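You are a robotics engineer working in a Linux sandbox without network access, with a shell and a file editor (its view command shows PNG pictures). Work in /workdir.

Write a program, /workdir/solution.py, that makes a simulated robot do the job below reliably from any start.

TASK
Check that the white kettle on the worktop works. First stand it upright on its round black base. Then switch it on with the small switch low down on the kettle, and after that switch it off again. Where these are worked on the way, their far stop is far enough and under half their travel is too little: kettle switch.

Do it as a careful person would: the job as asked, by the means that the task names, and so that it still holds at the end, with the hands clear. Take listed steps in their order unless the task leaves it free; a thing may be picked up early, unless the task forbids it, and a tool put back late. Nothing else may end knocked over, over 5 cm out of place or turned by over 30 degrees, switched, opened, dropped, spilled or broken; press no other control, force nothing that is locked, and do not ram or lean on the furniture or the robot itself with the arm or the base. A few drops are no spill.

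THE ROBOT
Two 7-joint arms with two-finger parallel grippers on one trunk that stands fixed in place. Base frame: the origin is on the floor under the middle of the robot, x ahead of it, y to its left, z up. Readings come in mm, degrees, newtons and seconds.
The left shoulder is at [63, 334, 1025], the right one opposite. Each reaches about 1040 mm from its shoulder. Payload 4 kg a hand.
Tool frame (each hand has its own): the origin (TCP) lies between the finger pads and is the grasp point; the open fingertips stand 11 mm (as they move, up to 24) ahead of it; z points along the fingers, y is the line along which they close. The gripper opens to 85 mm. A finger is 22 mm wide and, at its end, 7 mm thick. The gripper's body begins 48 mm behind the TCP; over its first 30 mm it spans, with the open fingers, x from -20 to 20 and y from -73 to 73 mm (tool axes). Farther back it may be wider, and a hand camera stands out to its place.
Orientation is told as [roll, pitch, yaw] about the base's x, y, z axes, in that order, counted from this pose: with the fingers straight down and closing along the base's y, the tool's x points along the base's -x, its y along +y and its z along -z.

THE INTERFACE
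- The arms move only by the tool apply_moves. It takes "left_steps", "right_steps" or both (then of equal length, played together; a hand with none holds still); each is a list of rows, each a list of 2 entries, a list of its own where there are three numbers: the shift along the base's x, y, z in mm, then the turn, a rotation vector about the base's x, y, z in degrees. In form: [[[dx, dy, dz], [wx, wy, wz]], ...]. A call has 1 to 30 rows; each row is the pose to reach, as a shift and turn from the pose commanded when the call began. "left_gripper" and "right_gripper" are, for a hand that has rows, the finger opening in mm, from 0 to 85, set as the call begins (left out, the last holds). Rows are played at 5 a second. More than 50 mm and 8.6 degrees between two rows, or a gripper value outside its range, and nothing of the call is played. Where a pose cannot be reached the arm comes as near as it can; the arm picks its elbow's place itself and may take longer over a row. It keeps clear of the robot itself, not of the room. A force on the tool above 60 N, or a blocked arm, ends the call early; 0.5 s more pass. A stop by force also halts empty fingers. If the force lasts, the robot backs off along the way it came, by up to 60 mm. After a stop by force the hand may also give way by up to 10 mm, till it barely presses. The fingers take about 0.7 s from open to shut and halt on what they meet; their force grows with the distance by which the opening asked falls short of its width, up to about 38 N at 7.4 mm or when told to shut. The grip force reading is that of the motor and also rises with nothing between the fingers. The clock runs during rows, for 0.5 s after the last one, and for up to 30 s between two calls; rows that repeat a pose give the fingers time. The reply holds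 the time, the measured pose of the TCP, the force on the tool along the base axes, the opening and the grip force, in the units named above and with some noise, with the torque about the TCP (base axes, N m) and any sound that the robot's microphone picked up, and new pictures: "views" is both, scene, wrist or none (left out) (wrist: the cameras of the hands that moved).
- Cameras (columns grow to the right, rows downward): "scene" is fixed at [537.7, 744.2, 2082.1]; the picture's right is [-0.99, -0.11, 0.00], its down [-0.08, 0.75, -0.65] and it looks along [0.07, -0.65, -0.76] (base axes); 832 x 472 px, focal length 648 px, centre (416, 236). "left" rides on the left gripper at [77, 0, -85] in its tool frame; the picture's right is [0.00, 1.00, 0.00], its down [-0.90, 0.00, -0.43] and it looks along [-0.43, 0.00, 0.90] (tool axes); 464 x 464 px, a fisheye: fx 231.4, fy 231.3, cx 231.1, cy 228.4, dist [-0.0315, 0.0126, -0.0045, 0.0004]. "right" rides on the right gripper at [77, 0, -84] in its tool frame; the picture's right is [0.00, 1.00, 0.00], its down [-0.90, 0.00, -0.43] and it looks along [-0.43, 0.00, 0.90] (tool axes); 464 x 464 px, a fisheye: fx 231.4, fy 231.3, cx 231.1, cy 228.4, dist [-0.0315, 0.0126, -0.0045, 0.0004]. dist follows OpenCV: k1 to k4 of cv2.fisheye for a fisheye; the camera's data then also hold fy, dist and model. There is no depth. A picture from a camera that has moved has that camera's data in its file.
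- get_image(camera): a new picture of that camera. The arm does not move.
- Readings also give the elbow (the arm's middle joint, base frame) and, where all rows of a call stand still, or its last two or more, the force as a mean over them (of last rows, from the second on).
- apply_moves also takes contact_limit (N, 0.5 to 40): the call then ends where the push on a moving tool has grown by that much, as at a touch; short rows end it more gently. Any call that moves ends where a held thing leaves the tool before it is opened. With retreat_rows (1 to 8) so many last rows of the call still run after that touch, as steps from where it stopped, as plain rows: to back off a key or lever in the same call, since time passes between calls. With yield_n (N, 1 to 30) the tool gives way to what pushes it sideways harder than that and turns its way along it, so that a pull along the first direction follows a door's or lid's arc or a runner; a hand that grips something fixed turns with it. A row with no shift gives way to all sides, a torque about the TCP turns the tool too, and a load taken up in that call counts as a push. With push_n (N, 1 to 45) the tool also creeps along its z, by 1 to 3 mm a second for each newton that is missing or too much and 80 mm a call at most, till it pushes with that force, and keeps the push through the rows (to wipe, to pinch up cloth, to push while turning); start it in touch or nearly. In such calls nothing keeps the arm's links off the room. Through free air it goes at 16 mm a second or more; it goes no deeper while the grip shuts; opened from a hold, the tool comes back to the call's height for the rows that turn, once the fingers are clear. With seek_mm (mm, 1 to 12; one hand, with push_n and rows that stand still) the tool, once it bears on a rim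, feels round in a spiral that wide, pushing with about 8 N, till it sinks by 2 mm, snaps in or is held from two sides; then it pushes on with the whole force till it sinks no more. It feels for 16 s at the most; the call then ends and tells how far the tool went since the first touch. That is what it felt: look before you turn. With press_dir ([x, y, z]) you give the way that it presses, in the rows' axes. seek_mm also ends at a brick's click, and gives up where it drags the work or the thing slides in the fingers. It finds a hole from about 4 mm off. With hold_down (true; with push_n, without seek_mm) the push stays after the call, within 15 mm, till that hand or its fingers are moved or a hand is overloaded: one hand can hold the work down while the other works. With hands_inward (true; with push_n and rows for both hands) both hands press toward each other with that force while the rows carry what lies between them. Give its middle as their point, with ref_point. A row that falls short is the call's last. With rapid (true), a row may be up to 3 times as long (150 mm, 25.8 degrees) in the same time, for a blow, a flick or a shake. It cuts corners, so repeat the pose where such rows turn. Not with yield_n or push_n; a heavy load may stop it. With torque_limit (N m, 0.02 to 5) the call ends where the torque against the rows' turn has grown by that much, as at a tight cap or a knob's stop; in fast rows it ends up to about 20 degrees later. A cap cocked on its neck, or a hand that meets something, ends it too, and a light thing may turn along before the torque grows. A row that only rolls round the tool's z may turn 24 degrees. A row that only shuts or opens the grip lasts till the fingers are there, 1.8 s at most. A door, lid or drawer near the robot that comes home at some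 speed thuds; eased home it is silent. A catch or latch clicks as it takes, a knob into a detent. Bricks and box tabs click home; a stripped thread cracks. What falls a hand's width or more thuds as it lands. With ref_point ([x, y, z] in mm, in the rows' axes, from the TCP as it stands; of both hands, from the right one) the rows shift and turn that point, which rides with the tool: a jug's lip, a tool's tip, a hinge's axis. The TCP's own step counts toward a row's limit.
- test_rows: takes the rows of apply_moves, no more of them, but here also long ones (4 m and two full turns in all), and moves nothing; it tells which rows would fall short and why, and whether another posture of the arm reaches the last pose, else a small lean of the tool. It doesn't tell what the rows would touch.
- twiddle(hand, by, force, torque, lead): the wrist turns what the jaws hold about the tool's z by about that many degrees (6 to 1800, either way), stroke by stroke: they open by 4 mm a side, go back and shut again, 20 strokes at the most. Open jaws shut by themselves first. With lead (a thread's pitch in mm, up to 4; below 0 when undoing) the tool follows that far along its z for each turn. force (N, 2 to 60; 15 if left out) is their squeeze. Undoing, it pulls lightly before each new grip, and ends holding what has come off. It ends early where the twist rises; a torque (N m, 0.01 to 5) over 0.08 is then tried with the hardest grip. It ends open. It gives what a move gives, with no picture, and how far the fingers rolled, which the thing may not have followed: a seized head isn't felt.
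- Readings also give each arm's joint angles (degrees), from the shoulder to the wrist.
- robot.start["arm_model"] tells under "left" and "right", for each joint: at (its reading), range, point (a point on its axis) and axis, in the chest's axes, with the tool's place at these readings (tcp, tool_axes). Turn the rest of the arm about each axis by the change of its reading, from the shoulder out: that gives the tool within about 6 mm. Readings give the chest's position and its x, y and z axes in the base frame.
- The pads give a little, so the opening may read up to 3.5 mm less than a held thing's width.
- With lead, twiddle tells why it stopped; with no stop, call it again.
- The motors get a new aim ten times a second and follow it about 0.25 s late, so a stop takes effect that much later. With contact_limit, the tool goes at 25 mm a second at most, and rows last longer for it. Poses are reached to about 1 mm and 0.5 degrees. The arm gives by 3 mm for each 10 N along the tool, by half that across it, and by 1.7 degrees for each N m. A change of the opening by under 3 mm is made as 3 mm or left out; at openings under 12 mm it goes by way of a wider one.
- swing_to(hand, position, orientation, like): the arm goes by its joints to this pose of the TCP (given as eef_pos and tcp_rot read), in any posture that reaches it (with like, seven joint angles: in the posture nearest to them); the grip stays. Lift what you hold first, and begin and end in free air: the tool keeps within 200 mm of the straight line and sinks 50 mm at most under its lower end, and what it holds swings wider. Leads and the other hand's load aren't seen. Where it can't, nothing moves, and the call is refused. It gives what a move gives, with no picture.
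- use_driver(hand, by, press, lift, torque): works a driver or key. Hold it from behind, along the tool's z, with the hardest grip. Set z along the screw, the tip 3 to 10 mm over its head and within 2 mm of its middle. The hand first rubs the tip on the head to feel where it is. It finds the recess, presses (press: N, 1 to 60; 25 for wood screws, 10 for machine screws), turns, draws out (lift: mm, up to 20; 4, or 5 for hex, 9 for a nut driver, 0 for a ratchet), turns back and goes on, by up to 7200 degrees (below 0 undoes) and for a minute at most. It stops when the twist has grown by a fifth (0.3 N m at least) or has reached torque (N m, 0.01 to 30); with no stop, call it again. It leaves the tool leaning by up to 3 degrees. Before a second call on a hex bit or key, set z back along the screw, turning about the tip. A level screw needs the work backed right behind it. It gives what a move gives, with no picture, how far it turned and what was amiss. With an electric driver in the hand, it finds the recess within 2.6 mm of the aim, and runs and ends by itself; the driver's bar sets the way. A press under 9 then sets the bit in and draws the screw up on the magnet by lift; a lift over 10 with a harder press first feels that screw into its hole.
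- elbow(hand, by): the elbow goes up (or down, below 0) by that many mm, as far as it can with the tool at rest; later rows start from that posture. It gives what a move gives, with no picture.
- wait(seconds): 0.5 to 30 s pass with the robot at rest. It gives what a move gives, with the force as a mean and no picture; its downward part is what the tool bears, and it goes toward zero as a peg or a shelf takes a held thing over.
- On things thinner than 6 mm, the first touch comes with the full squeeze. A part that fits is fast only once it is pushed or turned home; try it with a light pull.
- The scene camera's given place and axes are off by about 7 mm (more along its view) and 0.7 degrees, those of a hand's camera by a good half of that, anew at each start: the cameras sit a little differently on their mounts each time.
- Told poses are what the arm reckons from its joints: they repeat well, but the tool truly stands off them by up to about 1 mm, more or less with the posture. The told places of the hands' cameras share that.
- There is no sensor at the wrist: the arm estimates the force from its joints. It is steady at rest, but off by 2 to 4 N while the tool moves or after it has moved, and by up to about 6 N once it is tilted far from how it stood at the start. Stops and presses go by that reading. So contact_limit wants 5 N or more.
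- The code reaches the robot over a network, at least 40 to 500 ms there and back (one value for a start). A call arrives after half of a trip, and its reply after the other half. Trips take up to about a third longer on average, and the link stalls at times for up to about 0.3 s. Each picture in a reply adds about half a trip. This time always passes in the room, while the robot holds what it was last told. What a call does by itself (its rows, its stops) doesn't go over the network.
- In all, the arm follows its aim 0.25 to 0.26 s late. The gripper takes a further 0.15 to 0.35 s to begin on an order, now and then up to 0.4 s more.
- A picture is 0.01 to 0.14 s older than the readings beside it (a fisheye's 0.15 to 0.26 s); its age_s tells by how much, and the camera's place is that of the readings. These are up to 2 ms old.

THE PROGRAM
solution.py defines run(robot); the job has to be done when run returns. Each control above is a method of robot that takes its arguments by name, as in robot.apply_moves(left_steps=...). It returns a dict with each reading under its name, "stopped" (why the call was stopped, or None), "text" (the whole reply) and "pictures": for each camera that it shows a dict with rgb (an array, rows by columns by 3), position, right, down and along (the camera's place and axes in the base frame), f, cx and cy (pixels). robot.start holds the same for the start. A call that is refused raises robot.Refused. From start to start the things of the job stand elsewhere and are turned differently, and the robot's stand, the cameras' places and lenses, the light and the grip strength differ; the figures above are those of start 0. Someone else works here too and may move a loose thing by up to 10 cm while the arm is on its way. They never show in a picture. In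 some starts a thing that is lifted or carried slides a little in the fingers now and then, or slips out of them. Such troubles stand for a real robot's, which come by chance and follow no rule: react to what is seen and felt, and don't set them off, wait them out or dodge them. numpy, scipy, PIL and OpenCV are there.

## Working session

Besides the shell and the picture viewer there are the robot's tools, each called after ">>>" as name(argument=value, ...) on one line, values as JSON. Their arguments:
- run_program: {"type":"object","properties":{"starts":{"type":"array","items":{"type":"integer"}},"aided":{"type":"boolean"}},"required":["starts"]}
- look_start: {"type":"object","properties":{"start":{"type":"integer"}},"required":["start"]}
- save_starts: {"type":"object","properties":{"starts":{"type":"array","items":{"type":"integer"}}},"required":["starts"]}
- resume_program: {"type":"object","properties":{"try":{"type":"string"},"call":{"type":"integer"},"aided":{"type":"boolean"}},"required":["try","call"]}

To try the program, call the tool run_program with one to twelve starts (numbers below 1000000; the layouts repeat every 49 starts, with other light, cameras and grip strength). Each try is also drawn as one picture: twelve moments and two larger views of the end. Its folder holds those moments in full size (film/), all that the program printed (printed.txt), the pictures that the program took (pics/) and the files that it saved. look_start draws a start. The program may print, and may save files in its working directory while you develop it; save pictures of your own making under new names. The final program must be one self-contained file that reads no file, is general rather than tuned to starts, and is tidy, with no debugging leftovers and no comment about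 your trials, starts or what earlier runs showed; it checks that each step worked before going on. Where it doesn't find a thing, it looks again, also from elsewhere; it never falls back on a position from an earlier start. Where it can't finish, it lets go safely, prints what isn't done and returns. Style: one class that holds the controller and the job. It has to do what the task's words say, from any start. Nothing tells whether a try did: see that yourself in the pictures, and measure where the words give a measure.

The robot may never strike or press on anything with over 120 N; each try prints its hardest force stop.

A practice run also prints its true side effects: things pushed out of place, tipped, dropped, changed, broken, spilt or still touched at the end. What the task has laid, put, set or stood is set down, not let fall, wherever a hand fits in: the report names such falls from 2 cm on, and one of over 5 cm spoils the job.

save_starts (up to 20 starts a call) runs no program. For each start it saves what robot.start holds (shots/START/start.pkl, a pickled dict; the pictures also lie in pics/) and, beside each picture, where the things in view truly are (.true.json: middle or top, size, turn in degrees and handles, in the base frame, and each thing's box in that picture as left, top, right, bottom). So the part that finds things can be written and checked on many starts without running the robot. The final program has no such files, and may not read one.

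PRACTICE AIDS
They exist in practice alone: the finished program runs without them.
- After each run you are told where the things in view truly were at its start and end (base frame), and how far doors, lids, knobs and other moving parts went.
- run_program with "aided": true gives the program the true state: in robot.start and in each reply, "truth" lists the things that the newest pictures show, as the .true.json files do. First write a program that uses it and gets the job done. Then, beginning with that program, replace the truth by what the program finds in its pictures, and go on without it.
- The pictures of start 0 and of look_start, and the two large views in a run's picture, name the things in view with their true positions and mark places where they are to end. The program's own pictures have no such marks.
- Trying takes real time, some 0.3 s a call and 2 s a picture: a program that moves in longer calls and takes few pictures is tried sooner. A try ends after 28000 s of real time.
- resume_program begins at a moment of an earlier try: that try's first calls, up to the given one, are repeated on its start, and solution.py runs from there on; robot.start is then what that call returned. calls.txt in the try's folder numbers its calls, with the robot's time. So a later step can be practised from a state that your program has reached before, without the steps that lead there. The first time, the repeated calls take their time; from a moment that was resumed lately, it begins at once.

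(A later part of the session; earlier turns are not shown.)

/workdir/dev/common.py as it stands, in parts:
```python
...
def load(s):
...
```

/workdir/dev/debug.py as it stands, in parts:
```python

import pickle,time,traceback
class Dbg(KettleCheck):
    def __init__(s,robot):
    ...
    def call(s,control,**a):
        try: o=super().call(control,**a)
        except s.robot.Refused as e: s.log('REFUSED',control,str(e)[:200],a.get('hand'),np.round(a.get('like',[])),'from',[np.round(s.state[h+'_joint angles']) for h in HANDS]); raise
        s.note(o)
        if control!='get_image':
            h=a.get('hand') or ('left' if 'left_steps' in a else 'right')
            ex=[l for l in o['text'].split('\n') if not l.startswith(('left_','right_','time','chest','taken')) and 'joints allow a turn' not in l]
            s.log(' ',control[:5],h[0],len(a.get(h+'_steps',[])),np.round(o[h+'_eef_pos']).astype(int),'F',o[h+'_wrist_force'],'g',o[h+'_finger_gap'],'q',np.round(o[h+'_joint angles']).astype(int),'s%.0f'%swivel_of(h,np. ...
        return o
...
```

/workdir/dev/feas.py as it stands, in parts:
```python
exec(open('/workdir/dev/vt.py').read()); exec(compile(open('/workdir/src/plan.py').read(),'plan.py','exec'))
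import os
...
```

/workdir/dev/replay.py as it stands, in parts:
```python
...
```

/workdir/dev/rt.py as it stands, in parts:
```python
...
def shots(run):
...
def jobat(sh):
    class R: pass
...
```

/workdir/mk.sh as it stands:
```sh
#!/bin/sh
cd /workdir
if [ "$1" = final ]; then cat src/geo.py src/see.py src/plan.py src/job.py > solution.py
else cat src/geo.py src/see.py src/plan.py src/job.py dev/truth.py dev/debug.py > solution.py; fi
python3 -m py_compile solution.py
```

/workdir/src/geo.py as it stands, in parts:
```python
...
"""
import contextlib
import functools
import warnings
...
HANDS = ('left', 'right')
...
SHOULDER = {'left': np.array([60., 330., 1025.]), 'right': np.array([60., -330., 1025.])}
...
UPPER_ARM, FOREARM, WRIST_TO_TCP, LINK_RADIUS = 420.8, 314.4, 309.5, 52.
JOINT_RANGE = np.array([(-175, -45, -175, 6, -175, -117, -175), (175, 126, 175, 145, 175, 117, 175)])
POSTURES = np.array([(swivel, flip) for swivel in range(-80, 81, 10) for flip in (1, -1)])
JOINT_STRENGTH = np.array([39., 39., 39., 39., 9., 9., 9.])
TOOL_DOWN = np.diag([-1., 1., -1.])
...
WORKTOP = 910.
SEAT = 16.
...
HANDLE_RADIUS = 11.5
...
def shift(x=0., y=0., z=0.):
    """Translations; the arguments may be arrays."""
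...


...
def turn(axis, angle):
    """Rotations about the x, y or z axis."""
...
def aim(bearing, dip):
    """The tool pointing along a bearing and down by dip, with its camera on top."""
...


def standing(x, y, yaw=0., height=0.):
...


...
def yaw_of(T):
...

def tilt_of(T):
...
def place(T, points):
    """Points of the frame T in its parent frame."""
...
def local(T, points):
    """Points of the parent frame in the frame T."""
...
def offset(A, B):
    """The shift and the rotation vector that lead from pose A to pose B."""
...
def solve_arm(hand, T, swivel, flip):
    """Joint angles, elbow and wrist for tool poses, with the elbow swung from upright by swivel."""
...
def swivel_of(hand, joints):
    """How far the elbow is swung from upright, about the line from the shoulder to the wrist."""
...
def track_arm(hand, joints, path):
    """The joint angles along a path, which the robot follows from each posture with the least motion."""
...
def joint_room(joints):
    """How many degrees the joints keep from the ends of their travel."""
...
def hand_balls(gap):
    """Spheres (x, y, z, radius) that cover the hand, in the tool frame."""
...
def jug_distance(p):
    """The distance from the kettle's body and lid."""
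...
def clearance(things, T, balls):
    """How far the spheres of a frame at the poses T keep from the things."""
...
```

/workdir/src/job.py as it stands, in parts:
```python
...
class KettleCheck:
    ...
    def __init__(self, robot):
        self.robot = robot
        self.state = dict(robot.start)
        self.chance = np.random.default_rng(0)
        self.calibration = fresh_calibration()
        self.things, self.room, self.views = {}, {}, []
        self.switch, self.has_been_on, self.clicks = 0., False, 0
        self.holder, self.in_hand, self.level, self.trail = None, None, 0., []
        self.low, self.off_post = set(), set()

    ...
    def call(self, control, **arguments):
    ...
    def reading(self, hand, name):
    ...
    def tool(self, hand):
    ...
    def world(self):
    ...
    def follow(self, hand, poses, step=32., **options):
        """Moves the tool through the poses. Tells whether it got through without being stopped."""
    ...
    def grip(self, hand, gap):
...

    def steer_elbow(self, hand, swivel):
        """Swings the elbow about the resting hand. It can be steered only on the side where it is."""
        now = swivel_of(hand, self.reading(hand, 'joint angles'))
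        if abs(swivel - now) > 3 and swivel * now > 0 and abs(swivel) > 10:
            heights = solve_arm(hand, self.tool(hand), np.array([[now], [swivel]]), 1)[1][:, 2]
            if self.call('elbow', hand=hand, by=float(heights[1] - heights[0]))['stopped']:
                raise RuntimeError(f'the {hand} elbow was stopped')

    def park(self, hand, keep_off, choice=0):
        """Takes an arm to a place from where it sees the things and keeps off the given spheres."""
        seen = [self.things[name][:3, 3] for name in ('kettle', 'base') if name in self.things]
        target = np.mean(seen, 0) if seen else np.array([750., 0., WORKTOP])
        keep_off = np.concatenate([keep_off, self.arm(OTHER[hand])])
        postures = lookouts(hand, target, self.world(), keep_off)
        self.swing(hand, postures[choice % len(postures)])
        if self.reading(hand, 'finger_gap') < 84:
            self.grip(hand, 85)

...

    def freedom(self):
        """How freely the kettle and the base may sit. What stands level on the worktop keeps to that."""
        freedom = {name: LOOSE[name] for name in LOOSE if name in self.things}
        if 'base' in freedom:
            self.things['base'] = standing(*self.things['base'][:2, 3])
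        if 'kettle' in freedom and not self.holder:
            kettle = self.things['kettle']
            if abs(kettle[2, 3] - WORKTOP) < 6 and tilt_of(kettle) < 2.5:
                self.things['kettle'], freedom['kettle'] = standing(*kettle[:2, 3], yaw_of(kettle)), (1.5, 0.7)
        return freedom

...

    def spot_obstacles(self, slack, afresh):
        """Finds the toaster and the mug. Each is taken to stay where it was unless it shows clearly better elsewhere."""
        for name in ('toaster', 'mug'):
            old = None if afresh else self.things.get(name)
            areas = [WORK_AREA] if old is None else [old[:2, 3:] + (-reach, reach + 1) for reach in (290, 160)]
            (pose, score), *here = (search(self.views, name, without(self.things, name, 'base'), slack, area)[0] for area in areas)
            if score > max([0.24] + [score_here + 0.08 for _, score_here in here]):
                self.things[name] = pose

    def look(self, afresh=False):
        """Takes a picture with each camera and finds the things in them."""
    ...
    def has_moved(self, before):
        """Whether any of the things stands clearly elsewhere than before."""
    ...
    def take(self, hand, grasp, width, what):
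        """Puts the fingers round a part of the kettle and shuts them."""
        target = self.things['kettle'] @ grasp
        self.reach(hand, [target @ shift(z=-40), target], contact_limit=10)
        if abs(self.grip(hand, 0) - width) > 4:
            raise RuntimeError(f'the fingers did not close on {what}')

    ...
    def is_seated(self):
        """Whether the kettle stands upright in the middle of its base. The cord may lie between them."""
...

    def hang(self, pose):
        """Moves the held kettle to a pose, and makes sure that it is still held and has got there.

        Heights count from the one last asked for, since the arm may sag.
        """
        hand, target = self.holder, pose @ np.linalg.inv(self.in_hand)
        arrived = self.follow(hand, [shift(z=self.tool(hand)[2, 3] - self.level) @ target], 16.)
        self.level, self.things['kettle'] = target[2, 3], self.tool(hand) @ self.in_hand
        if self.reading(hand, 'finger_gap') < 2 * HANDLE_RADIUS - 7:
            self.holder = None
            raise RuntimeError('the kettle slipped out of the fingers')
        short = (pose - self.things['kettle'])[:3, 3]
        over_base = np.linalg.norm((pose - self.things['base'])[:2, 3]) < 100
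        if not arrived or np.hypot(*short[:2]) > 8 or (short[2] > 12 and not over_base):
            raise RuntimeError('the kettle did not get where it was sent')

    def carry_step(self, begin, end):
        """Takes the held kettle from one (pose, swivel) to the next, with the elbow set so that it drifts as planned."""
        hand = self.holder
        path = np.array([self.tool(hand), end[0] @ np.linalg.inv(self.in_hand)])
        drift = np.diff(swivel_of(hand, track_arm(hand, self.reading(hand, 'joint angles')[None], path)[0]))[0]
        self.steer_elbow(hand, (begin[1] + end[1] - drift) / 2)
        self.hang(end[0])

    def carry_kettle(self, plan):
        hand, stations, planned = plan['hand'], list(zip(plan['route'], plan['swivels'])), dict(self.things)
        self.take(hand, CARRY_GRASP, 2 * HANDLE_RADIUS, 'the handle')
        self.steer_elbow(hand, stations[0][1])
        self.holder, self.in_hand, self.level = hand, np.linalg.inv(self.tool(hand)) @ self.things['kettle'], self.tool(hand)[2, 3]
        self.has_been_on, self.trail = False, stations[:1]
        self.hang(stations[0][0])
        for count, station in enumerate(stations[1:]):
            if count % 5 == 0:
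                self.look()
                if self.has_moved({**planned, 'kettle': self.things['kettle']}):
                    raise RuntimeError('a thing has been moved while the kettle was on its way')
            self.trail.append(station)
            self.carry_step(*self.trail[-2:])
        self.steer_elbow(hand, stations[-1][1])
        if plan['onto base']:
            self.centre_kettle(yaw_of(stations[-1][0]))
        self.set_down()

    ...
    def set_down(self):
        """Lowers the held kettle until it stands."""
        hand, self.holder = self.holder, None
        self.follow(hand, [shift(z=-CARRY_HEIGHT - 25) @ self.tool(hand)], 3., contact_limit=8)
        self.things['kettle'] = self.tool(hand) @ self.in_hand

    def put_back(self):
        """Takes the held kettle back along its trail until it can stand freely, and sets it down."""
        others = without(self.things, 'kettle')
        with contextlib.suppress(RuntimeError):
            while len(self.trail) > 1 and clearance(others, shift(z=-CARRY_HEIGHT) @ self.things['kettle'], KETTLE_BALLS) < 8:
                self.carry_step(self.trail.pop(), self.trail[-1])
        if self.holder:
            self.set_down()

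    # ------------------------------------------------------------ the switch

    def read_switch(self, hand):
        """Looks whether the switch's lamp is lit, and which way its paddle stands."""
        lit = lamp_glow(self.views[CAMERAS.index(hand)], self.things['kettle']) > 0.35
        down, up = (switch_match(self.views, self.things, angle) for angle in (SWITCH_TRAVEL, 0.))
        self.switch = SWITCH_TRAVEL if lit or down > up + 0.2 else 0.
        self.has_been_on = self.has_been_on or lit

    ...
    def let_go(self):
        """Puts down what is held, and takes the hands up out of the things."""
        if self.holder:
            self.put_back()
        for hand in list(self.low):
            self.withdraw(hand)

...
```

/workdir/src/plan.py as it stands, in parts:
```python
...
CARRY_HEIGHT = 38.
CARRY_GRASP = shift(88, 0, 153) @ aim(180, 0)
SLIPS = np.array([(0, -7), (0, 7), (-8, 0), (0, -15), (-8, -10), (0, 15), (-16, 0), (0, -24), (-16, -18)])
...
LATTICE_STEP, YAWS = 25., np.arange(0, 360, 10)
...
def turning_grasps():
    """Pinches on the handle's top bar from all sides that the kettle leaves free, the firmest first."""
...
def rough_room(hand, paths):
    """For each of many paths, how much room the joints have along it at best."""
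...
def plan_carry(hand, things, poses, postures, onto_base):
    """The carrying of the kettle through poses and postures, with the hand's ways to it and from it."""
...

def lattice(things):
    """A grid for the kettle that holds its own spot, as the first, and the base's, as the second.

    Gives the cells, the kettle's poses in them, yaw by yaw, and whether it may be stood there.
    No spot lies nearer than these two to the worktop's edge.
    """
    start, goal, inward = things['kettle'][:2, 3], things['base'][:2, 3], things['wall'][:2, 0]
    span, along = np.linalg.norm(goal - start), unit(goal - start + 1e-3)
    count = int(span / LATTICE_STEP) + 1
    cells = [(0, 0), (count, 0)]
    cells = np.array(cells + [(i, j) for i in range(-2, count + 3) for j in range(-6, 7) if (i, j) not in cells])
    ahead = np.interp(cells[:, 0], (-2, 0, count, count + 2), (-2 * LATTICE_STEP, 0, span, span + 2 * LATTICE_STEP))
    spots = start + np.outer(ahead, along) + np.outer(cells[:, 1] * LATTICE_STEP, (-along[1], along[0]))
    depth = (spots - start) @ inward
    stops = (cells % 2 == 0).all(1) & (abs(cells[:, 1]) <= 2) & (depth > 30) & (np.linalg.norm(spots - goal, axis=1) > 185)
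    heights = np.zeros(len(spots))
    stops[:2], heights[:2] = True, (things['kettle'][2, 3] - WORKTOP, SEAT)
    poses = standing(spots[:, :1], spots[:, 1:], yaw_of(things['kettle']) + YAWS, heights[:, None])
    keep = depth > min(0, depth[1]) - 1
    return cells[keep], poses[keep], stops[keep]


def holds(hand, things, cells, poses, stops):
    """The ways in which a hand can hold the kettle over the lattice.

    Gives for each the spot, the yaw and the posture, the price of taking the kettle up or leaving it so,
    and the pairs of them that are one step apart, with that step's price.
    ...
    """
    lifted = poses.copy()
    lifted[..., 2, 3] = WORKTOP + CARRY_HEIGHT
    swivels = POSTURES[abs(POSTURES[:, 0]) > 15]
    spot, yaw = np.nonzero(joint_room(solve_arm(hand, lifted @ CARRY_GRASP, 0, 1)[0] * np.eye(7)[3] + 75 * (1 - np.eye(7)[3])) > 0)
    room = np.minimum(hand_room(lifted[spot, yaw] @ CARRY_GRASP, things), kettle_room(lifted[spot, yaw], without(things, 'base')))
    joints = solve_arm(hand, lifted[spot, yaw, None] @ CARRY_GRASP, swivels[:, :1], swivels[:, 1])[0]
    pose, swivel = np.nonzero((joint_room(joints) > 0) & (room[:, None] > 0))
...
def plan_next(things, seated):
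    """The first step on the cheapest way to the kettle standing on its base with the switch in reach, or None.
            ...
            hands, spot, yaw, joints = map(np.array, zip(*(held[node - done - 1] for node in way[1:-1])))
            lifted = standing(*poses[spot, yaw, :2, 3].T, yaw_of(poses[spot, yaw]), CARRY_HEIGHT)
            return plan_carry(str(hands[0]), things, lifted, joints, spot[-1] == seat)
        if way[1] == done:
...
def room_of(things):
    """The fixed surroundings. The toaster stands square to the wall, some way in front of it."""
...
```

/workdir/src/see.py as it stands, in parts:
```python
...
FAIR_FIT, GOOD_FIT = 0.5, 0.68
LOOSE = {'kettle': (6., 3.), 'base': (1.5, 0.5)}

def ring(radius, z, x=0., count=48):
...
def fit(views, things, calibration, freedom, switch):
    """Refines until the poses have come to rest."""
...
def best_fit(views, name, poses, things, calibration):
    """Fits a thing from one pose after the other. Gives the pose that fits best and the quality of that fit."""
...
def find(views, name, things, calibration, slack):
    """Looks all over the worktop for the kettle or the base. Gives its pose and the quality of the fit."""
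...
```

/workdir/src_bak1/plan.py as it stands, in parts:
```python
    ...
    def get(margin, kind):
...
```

```bash
cd /workdir && python3 - <<'E'
p='/workdir/src/job.py'; s=open(p).read()
old=s[s.index("    def freedom(self):"):s.index("    def spot_obstacles")]
new='''    def is_over_base(self, pose, reach):
        return 'base' in self.things and np.linalg.norm((pose - self.things['base'])[:2, 3]) < reach

    def fit_things(self, covered):
        """Fits the kettle and the base to the views.

        A kettle that stands level on the worktop keeps to that, and a covered base lies as it was last seen to.
        """
        things = dict(self.things)
        freedom = {name: LOOSE[name] for name in LOOSE if name in things}
        if covered:
            freedom['base'] = (0.3, 0.1)
        elif 'base' in things:
            things['base'] = standing(*things['base'][:2, 3])
        kettle = things.get('kettle')
        if kettle is not None and not self.holder and abs(kettle[2, 3] - WORKTOP) < 6 and tilt_of(kettle) < 2.5:
            things['kettle'], freedom['kettle'] = standing(*kettle[:2, 3], yaw_of(kettle)), (1.5, 0.7)
        return fit(self.views, things, self.calibration, freedom, self.switch)

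    def track(self, slack):
        """Brings the kettle and the base up to date with the views. Gives the quality of their fits."""
        covered = 'kettle' in self.things and self.is_over_base(self.things['kettle'], 150)
        doubt = {'kettle': FAIR_FIT, 'base': GOOD_FIT if covered else FAIR_FIT}
        things, calibration, quality = self.fit_things(covered)
        for name in LOOSE:
            if quality.get(name, 0) < GOOD_FIT:
                if name == 'kettle' and self.holder:
                    slips = self.tool(self.holder) @ shift(SLIPS[:, 0]) @ turn('y', SLIPS[:, 1]) @ self.in_hand
                    pose, found = best_fit(self.views, name, slips, self.things, self.calibration)
                else:
                    pose, found = find(self.views, name, self.things, self.calibration, slack)
                if found > max(quality.get(name, 0) + 0.05, doubt[name] if name in self.things else 0.4):
                    self.things[name] = pose
                    things, calibration, quality = self.fit_things(covered)
        self.things.update({name: things[name] for name in quality if quality[name] > doubt[name]})
        if quality and min(quality.values()) > FAIR_FIT:
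            self.calibration = calibration
        return quality

'''
s=s.replace(old,new); open(p,'w').write(s)
E
sed -i "s/'base': (1.5, 0.5)}/'base': (3., 1.5)}/" src/see.py; python3 dev/replay.py $(cat /tmp/R)
```

```text
019_start8 5/60 2/82 2/80 1/81 2/80 1/78 1/77 1/77 1/69 1/80 1/82 1/85 1/33 1/81 1/37 1/79
019_start9 4/72 1/78 2/76 1/79 1/78 1/75 1/63 1/84 1/84 2/80 1/71 1/67 1/80 1/45 1/67
020_start6 2/84 1/86 1/86 1/85 2/85 1/87 1/86 1/83 2/76 2/90 2/91 0/85 1/86 1/92 1/86 1/90
022_start1 1/82 1/86 1/81 2/77 1/85 1/82 1/87 3/86 1/83 1/71 2/83 2/85 2/87 2/85 2/87 1/92 1/91 1/88 2/86
022_start2 4/71 1/85 1/80 1/89 1/83 2/75 1/76 1/84 1/72 1/78 8/69 1/84 2/65 1/78 1/66 2/57 2/82 2/87 2/85 1/88 1/91 1/88 0/92 1/88
022_start5 3/64 3/86 2/84 2/84 2/85 1/83 1/86 1/85 0/84 1/78 1/83 1/83 0/82 1/85 1/82 1/79 2/81 1/84 1/48 1/87 1/47 0/84
022_start18 3/84 3/88 2/86 2/86 3/85 2/87 2/87 2/84 2/84 2/84 2/84 2/84
022_start37 4/79 1/85 1/84 0/84 1/83 1/84 0/84 1/85 1/38 1/83 2/85 2/66 0/85 0/83 1/84 1/83 1/86 2/83 1/86
022_start39 0/80 2/84 1/83 1/79 1/81 2/82 1/85 1/86 1/83 1/82 1/80 0/81 1/81 2/76 2/85 2/86 1/88 0/79 0/88 0/90 1/43 1/80
022_start43 38/44 4/56 4/49 10/51 10/46 10/49 2/72 10/54 10/51 9/57 10/57 9/56 9/48 9/62 9/61 9/60 9/49 9/38 8/56 8/58 8/51 7/53 7/52 7/46 7/63 9/70 9/52 9/68 9/68 9/52 9/66 9/68 9/50 9/67 9/68 9/48 9/66 9/66 9/48 1/77 1/45 1/62
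```

```bash
cd /workdir && python3 - <<'E'
p='/workdir/src/job.py'; s=open(p).read()
s=s.replace("""        elif 'base' in things:
            things['base'] = standing(*things['base'][:2, 3])
""",""); open(p,'w').write(s)
E
sed -i "s/'base': (3., 1.5)}/'base': (2., 0.7)}/" src/see.py; python3 dev/replay.py $(cat /tmp/R) & python3 dev/replay.py 022_start43 > /tmp/o43; wait; head -18 /tmp/o43
```

```text
019_start8 3/77 2/82 2/80 1/81 2/80 1/78 1/77 1/77 1/69 1/80 1/83 1/84 1/32 1/81 1/37 1/79
019_start9 4/72 0/78 1/76 1/79 1/78 1/75 1/63 1/84 1/84 2/80 1/72 1/43 1/80 1/45 1/62
020_start6 2/84 1/86 1/86 1/85 2/86 1/87 1/86 1/83 2/76 2/90 2/91 0/86 1/86 1/91 1/85 1/90
022_start1 1/81 1/86 1/81 2/77 1/85 1/82 1/87 3/86 1/83 1/73 2/82 2/85 2/85 2/82 2/86 1/90 1/92 1/88 2/86
022_start2 4/71 1/85 1/79 1/88 1/83 2/75 1/76 1/84 1/72 1/78 7/68 1/84 2/65 1/78 1/65 2/55 2/82 2/87 2/86 1/86 1/91 1/88 1/92 1/88
022_start5 4/81 3/86 2/84 2/85 2/85 1/83 1/86 1/85 1/84 1/78 1/84 1/81 0/82 1/85 1/83 1/80 2/82 1/84 1/47 1/88 1/47 0/86
022_start18 3/84 3/88 2/86 2/86 3/85 2/87 2/87 2/84 2/84 2/84 2/84 2/84
022_start37 3/79 1/84 1/84 0/84 1/83 1/84 0/84 1/85 1/78 1/83 2/85 2/66 1/85 0/83 1/85 1/83 1/86 2/84 1/86
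022_start39 0/80 2/84 1/83 1/79 1/82 2/82 1/85 2/86 2/83 1/82 1/80 0/81 1/81 1/75 1/86 1/86 1/88 0/80 0/88 0/90 1/45 1/80
022_start43 - 24/46 6/50 10/67 9/68 5/69 3/73 2/65 3/49 2/62 2/38 3/39 3/31 3/57 3/57 3/55 3/46 3/38 2/51 2/53 2/42 4/48 4/49 2/71 2/58 2/64 2/44 2/63 2/63 2/46 2/64 2/60 2/44 2/63 2/63 2/44 2/62 2/61 2/45 1/75 1/45 1/63
1 {'kettle': 0.78, 'base': 0.46} [847.33 203.71 918.17] t0.7 [ -5.85 -23.28] False 4.5s
2 {'kettle': 0.76, 'base': 0.5} [851.23 221.38 914.72] t1.3 [-2.   -5.84] False 4.3s
3 {'kettle': 0.84, 'base': 0.67} [850.42 217.63 917.56] t1.3 [-2.85 -9.56] False 5.9s
4 {'kettle': 0.85, 'base': 0.68} [851.76 218.42 917.89] t1.5 [-1.51 -8.83] False 0.7s
5 {'kettle': 0.86, 'base': 0.69} [852.53 222.11 918.  ] t1.7 [-0.75 -5.2 ] False 0.5s
6 {'kettle': 0.83, 'base': 0.73} [852.67 224.87 917.9 ] t2.4 [-0.68 -2.59] False 0.2s
7 {'kettle': 0.84, 'base': 0.65} [852.78 225.51 916.39] t2.0 [-0.55 -1.86] False 2.6s
8 {'kettle': 0.84, 'base': 0.49} [852.94 224.49 915.18] t1.8 [-0.29 -2.87] False 0.9s
9 {'kettle': 0.84, 'base': 0.62} [852.12 225.91 915.52] t1.7 [-1.15 -1.42] False 5.5s
10 {'kettle': 0.79, 'base': 0.38} [852.12 225.91 915.52] t1.7 [-1.15 -1.42] False 5.2s
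11 {'kettle': 0.85, 'base': 0.39} [853.99 224.77 914.37] t1.4 [ 0.78 -2.51] False 3.0s
12 {'kettle': 0.87, 'base': 0.31} [853.99 224.77 914.37] t1.4 [ 0.78 -2.51] False 4.5s
13 {'kettle': 0.89, 'base': 0.57} [853.99 224.77 914.37] t1.4 [ 0.78 -2.51] False 4.2s
14 {'kettle': 0.85, 'base': 0.57} [853.99 224.77 914.37] t1.4 [ 0.78 -2.51] False 2.0s
15 {'kettle': 0.9, 'base': 0.55} [853.99 224.77 914.37] t1.4 [ 1.78 -2.51] True 2.0s
16 {'kettle': 0.9, 'base': 0.46} [853.99 224.77 914.37] t1.4 [ 1.78 -2.51] True 2.2s
17 {'kettle': 0.89, 'base': 0.38} [853.99 224.77 914.37] t1.4 [ 1.78 -2.51] True 4.6s
18 {'kettle': 0.95, 'base': 0.51} [853.99 224.77 914.37] t1.4 [ 0.78 -1.51] True 2.2s
```

```bash
cd /workdir && cat > dev/t6.py <<'E'
exec(open('/workdir/dev/rt.py').read())
S=shots('022_start30'); j=jobat(S[5]); W=j.world()
G=turning_grasps(); print(len(G))
for dx in (0,20,40,60,80):
  for yaw in (-60,-30,0,30,60):
    K=standing(805+dx,-6,yaw); out=[]
    for h in HANDS:
        r=rough_room(h,(K@G)[:,None]); out.append((int((r>3).sum()),round(float(r.max()))))
    print(dx,yaw,out)
pt=plan_turn
def plan_turn(t,a):
    r=pt(t,a); print('turn',a,bool(r)); return r
print(plan_next(W,False))
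Ws=pickle.load(open('/workdir/dev/worlds.pkl','rb'))
for s in range(49):
    W=Ws[s]; R=room_of(W); print(s,W['kettle'][:2,3].round(),round(float(yaw_of(W['kettle']))),'wall',round(-local(R['wall'],W['kettle'][:3,3])[0]),end=' | ')
E
python3 dev/t6.py
```

```text
1714
0 -60 [(15, 31), (233, 69)]
0 -30 [(0, -5), (92, 60)]
0 0 [(0, -5), (0, -5)]
0 30 [(91, 60), (0, -5)]
0 60 [(233, 69), (19, 35)]
20 -60 [(5, 23), (209, 69)]
20 -30 [(0, -5), (57, 54)]
20 0 [(0, -5), (0, -5)]
20 30 [(55, 54), (0, -5)]
20 60 [(211, 69), (9, 28)]
40 -60 [(1, 12), (185, 69)]
40 -30 [(0, -5), (47, 47)]
40 0 [(0, -5), (0, -5)]
40 30 [(46, 47), (0, -5)]
40 60 [(185, 69), (2, 18)]
60 -60 [(0, -5), (157, 69)]
60 -30 [(0, -5), (28, 40)]
60 0 [(0, -5), (0, -5)]
60 30 [(25, 40), (0, -5)]
60 60 [(157, 69), (0, 0)]
80 -60 [(0, -5), (135, 69)]
80 -30 [(0, -5), (16, 32)]
80 0 [(0, -5), (0, -5)]
80 30 [(16, 31), (0, -5)]
80 60 [(135, 68), (0, -5)]
turn 210 False
turn -150 False
None
0 [ 554. -189.] -79 wall 500 | 1 [597. -69.] 2 wall 442 | 2 [760.   2.] 44 wall 297 | 3 [ 507. -201.] -79 wall 504 | 4 [778. -25.] 171 wall 273 | 5 [636. -24.] -80 wall 428 | 6 [640. -86.] -101 wall 453 | 7 [ 530. -246.] -75 wall 496 | 8 [615. -49.] -96 wall 454 | 9 [653. -34.] 177 wall 450 | 10 [600.   7.] 138 wall 420 | 11 [ 506. -240.] 68 wall 551 | 12 [658. -54.] -89 wall 371 | 13 [578.  26.] -66 wall 466 | 14 [486. 333.] 51 wall 539 | 15 [598.   6.] 162 wall 426 | 16 [638.  28.] -55 wall 447 | 17 [ 722. -109.] 88 wall 349 | 18 [643.  51.] -159 wall 453 | 19 [760.  79.] 144 wall 279 | 20 [ 553. -126.] 14 wall 510 | 21 [ 699. -140.] 2 wall 388 | 22 [706. -16.] 172 wall 397 | 23 [ 617. -114.] 109 wall 475 | 24 [751. -68.] 171 wall 334 | 25 [ 645. -109.] 2 wall 416 | 26 [717.  15.] -101 wall 370 | 27 [ 563. -142.] 82 wall 472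 | 28 [702.  25.] -94 wall 361 | 29 [625. -72.] -114 wall 470 | 30 [800.  -6.] 4 wall 310 | 31 [530.  32.] 29 wall 496 | 32 [651. -24.] 148 wall 449 | 33 [616.   3.] 98 wall 469 | 34 [619. -35.] -142 wall 479 | 35 [ 556. -103.] 13 wall 523 | 36 [ 672. -122.] 157 wall 431 | 37 [762.  36.] -34 wall 326 | 38 [569. -33.] -81 wall 508 | 39 [520.  32.] -55 wall 522 | 40 [ 517. -172.] -11 wall 515 | 41 [595. -89.] -4 wall 449 | 42 [542. -33.] -11 wall 526 | 43 [599. 476.] 29 wall 450 | 44 [567.  -4.] 6 wall 508 | 45 [598. -83.] 168 wall 487 | 46 [ 561. -122.] 5 wall 508 | 47 [613.  68.] -79 wall 447 | 48 [ 677. -120.] 152 wall 372 | 
```

```bash
cd /workdir && cat > dev/t7.py <<'E'
exec(open('/workdir/dev/rt.py').read())
for nm,F in (('r96',shift(96,0,179)),('r104',shift(104,0,179)))+tuple((f'c{a}',shift(96,0,153)@turn('y',a)@shift(z=26)) for a in (20,35,45,60,75,90)):
  for OP in (50,40):
    dip,lean,roll,short=np.array([(d,l,r,s) for d in range(60,161,5) for l in range(-120,121,5) for r in (0,180) for s in (12,)]).T
    G=F@turn('x',lean)@aim(180,dip)@turn('z',roll)@shift(z=-short)
    room=np.min([clearance({'kettle':shift()},G@shift(z=-b),hand_balls(OP)) for b in (0,15,30,45)],0)
    shut=hand_balls(23); room=np.minimum(room,(jug_distance(place(G,shut[:,:3]))-shut[:,3]).min(-1)+2)
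    ok=room>3
    w=place(standing(0,-6,0)@G,np.array([(0,0,-WRIST_TO_TCP)]))[:,0]-SHOULDER['left']
    x=np.sqrt(np.maximum(730**2-w[:,1]**2-w[:,2]**2,0))-w[:,0]; x[~ok]=0; i=x.argmax()
    print(nm,OP,round(x[i]),dip[i],lean[i],roll[i],room[i].round(1),G[i,:3,2])
E
python3 dev/t7.py
```

```text
r96 50 792 120 -45 180 3.1 [ 0.5  -0.61 -0.61]
r96 40 792 120 -45 180 3.1 [ 0.5  -0.61 -0.61]
r104 50 789 125 -35 180 3.7 [ 0.57 -0.47 -0.67]
r104 40 789 125 -35 180 3.3 [ 0.57 -0.47 -0.67]
c20 50 799 120 -80 180 3.1 [ 0.42 -0.85 -0.31]
c20 40 767 130 -55 180 3.2 [ 0.45 -0.63 -0.63]
c35 50 768 130 -75 0 3.1 [ 0.41 -0.74 -0.53]
c35 40 754 100 -100 0 3.2 [ 0.24 -0.97  0.04]
c45 50 740 110 -90 0 3.7 [ 0.24 -0.94 -0.24]
c45 40 747 105 -95 0 3.5 [ 0.24 -0.96 -0.12]
c60 50 711 110 -90 0 4.2 [ 0.17 -0.94 -0.3 ]
c60 40 719 90 -100 0 3.4 [ 0.15 -0.98  0.09]
c75 50 704 100 -95 0 3.1 [ 0.13 -0.98 -0.15]
c75 40 570 105 -70 0 3.3 [-0.25 -0.91 -0.34]
c90 50 696 85 -95 0 3.6 [ 0.09 -0.99  0.09]
c90 40 525 105 -65 0 3.3 [-0.41 -0.88 -0.26]
```

```bash
cd /workdir && python3 - <<'E'
p='/workdir/src/job.py'; s=open(p).read()
def rep(a,b,new):
    global s
    s=s[:s.index(a)]+new+s[s.index(b):]
rep("    def steer_elbow","    def park",'''    def steer_elbow(self, hand, swivel):
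        """Swings the elbow about the resting hand. It goes in whole steps, and only on the side where it is."""
        joints = self.reading(hand, 'joint angles')
        now = swivel_of(hand, joints)
        steps = now + np.sign(swivel - now) * np.arange(0, abs(swivel - now) + 1, ELBOW_STEP)
        postures, elbows, _ = solve_arm(hand, self.tool(hand), steps[:, None], np.sign(joints[5]))
        count = np.cumprod((joint_room(postures) > 1) & (steps * np.sign(now) > 10) | (abs(steps) <= 10) & (abs(swivel) > 10))[1:].sum()
        rise = float(elbows[count, 2] - elbows[0, 2])
        if swivel * now > 0 and abs(rise) > 5:
            stopped = self.call('elbow', hand=hand, by=rise)['stopped']
            if stopped or abs(swivel_of(hand, self.reading(hand, 'joint angles')) - steps[count]) > 20:
                raise RuntimeError(f'the {hand} elbow did not get where it was sent')

''')
s=s.replace("count = np.cumprod((joint_room(postures) > 1) & (steps * np.sign(now) > 10) | (abs(steps) <= 10) & (abs(swivel) > 10))[1:].sum()","count = np.cumprod(joint_room(postures[1:]) > 1).sum()")
s=s.replace("if swivel * now > 0 and abs(rise) > 5:","if swivel * now > 0 and abs(swivel) > 10 and abs(rise) > 5:")
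s=s.replace("if abs(self.grip(hand, 0) - width) > 4:","if not -4 < self.grip(hand, 0) - width < 8:")
rep("    def hang(self","    # ------------------------------------------------------------ the switch",'''    def hang(self, pose):
        """Moves the held kettle to a pose, and makes sure that it is still held and has got there.

        Heights count from the one last asked for, since the arm may sag.
        """
        hand, target = self.holder, pose @ np.linalg.inv(self.in_hand)
        arrived = self.follow(hand, [shift(z=self.tool(hand)[2, 3] - self.level) @ target], 16.)
        self.level, self.things['kettle'] = target[2, 3], self.tool(hand) @ self.in_hand
        if self.reading(hand, 'finger_gap') < 2 * HANDLE_RADIUS - 7:
            self.holder = None
            raise RuntimeError('the kettle slipped out of the fingers')
        short = (pose - self.things['kettle'])[:3, 3]
        if not arrived or np.hypot(*short[:2]) > 8 or (short[2] > 12 and not self.is_over_base(pose, 100)):
            raise RuntimeError('the kettle did not get where it was sent')

    def check_hold(self):
        """Looks how the kettle hangs in the fingers. Gives the load that the hand bears."""
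        self.look()
        if tilt_of(CARRY_GRASP @ self.in_hand) > 9:
            raise RuntimeError('the kettle has slid in the fingers')
        return self.reading(self.holder, 'wrist_force')[2]

    def carry_step(self, begin, end):
        """Takes the held kettle from one (pose, swivel) to the next, with the elbow set so that it drifts as planned."""
        hand = self.holder
        path = np.array([self.tool(hand), end[0] @ np.linalg.inv(self.in_hand)])
        drift = np.diff(swivel_of(hand, track_arm(hand, self.reading(hand, 'joint angles')[None], path)[0]))[0]
        self.steer_elbow(hand, (begin[1] + end[1] - drift) / 2)
        self.hang(end[0])

    def carry_kettle(self, plan):
        hand, stations, planned = plan['hand'], list(zip(plan['route'], plan['swivels'])), dict(self.things)
        self.take(hand, CARRY_GRASP, 2 * HANDLE_RADIUS, 'the handle')
        self.steer_elbow(hand, stations[0][1])
        self.holder, self.level, self.has_been_on = hand, self.tool(hand)[2, 3], False
        self.in_hand = np.linalg.inv(self.tool(hand)) @ self.things['kettle']
        self.hang(stations[0][0])
        load = self.check_hold()
        for count, step in enumerate(zip(stations, stations[1:]), 1):
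            if self.has_moved({**planned, 'kettle': self.things['kettle']}):
                raise RuntimeError('a thing has moved while the kettle was on its way')
            self.carry_step(*step)
            if count % 5 == 0 or abs(self.reading(hand, 'wrist_force')[2] - load) > 4:
                load = self.check_hold()
        self.steer_elbow(hand, stations[-1][1])
        if plan['onto base']:
            self.centre_kettle(yaw_of(stations[-1][0]))
        self.set_down()

    def centre_kettle(self, yaw):
        """Brings the held kettle level over the middle of its base."""
        for tolerance in (1.2, 1.5, 2, 3, 5):
            self.check_hold()
            above = standing(*self.things['base'][:2, 3], yaw, CARRY_HEIGHT - 4)
            moved, turned = offset(self.things['kettle'], above)
            if np.hypot(*moved[:2]) < tolerance and np.hypot(*turned[:2]) < tolerance:
                return
            if np.hypot(*moved[:2]) > 45:
                break
            self.hang(above)
        raise RuntimeError('the kettle does not come to rest over its base')

    def set_down(self):
        """Lowers the held kettle until it stands. One that hangs askew is first rocked upright over its lowest edge."""
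        hand, kettle, self.holder = self.holder, self.things['kettle'], None
        if tilt_of(kettle) > 5:
            foot = ring(77, 0)
            lever = local(kettle, self.tool(hand)[:3, 3]) - foot[place(kettle, foot)[:, 2].argmin()]
            rocked = (turn('z', yaw_of(kettle)) - kettle)[:3, :3] @ lever
            self.follow(hand, [shift(*rocked) @ self.tool(hand)], 4., contact_limit=20)
        self.follow(hand, [shift(z=-CARRY_HEIGHT - 25) @ self.tool(hand)], 3., contact_limit=9)
        self.things['kettle'] = self.tool(hand) @ np.linalg.inv(CARRY_GRASP)

''')
s=s.replace("self.holder, self.in_hand, self.level, self.trail = None, None, 0., []","self.holder, self.in_hand, self.level = None, None, 0.")
s=s.replace("            self.put_back()","            self.set_down()")
open(p,'w').write(s)
p='/workdir/src/geo.py'; s=open(p).read()
s=s.replace("JOINT_STRENGTH =","ELBOW_STEP = 3.4\nJOINT_STRENGTH =").replace("import contextlib\n","")
open(p,'w').write(s)
p='/workdir/src/plan.py'; s=open(p).read()
s=s.replace("""    heights = np.zeros(len(spots))
    stops[:2], heights[:2] = True, (things['kettle'][2, 3] - WORKTOP, SEAT)
    poses = standing(spots[:, :1], spots[:, 1:], yaw_of(things['kettle']) + YAWS, heights[:, None])
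""","""    poses = standing(spots[:, :1], spots[:, 1:], yaw_of(things['kettle']) + YAWS)
    poses[0], poses[1], stops[:2] = things['kettle'] @ turn('z', YAWS), shift(z=SEAT) @ poses[1], True
""")
s=s.replace("""    lifted = poses.copy()
    lifted[..., 2, 3] = WORKTOP + CARRY_HEIGHT
""","""    lifted = lifted_from(poses)
""")
s=s.replace("""    spot, yaw = np.nonzero(joint_room(solve_arm(hand, lifted @ CARRY_GRASP, 0, 1)[0] * np.eye(7)[3] + 75 * (1 - np.eye(7)[3])) > 0)
""","""    bend = solve_arm(hand, lifted @ CARRY_GRASP, 0, 1)[0][..., 3]
    spot, yaw = np.nonzero((bend > JOINT_RANGE[0, 3]) & (bend < JOINT_RANGE[1, 3]))
""")
s=s.replace("""            lifted = standing(*poses[spot, yaw, :2, 3].T, yaw_of(poses[spot, yaw]), CARRY_HEIGHT)
            return plan_carry(str(hands[0]), things, lifted, joints, spot[-1] == seat)""","""            return plan_carry(str(hands[0]), things, lifted_from(poses[spot, yaw]), joints, spot[-1] == seat)""")
s=s.replace("""def lattice(things):""","""def lifted_from(poses):
    return standing(poses[..., 0, 3], poses[..., 1, 3], yaw_of(poses), CARRY_HEIGHT)


def lattice(things):""")
open(p,'w').write(s)
E
cat > dev/t8.py <<'E'
exec(open('/workdir/dev/rt.py').read())
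j=jobat(shots(sys.argv[1])[int(sys.argv[2])]); j.track({'scene':5,'left':5,'right':5}); W=j.world()
p=plan_next(W,j.is_seated())
print(p and (p['do'],p['hand'],p.get('angle'),p.get('swivels'),p['route'][:,:2,3] if 'route' in p else ''))
E
python3 dev/t8.py 022_start18 8
```

```text
('carry', 'left', None, array([-30., -30., -30., -40., -40., -40., -40.]), array([[838.75, 159.5 ],
       [855.14, 173.86],
       [871.54, 188.21],
       [887.94, 202.57],
       [904.33, 216.93],
       [920.73, 231.28],
       [937.12, 245.64]]))
```

```bash
cd /workdir && python3 - <<'E'
p='/workdir/src/job.py'; s=open(p).read()
s=s.replace('''        """Looks how the kettle hangs in the fingers. Gives the load that the hand bears."""''','''        """Looks how the kettle hangs in the fingers. The wrist can make up for a small slide only."""''')
s=s.replace("""        return self.reading(self.holder, 'wrist_force')[2]
""","")
s=s.replace("""        load = self.check_hold()
        for count""","""        self.check_hold()
        load = self.reading(hand, 'wrist_force')[2]
        for count""")
s=s.replace("""- load) > 4:
                load = self.check_hold()""","""- load) > 4:
                self.check_hold()""")
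s=s.replace("""4., contact_limit=20)
""","""4., contact_limit=20)
            self.in_hand = np.linalg.inv(CARRY_GRASP)
""")
s=s.replace("self.things['kettle'] = self.tool(hand) @ np.linalg.inv(CARRY_GRASP)","self.things['kettle'] = self.tool(hand) @ self.in_hand")
open(p,'w').write(s)
p='/workdir/dev/debug.py'; s=open(p).read()
s=s.replace("import pickle,time,traceback","import pickle,time,traceback\nnp.set_printoptions(suppress=True,linewidth=200)")
s=s.replace("'chest','taken')","'chest','taken','hardest','stops so')")
open(p,'w').write(s)
E
./mk.sh
```

```text
(no output)
```

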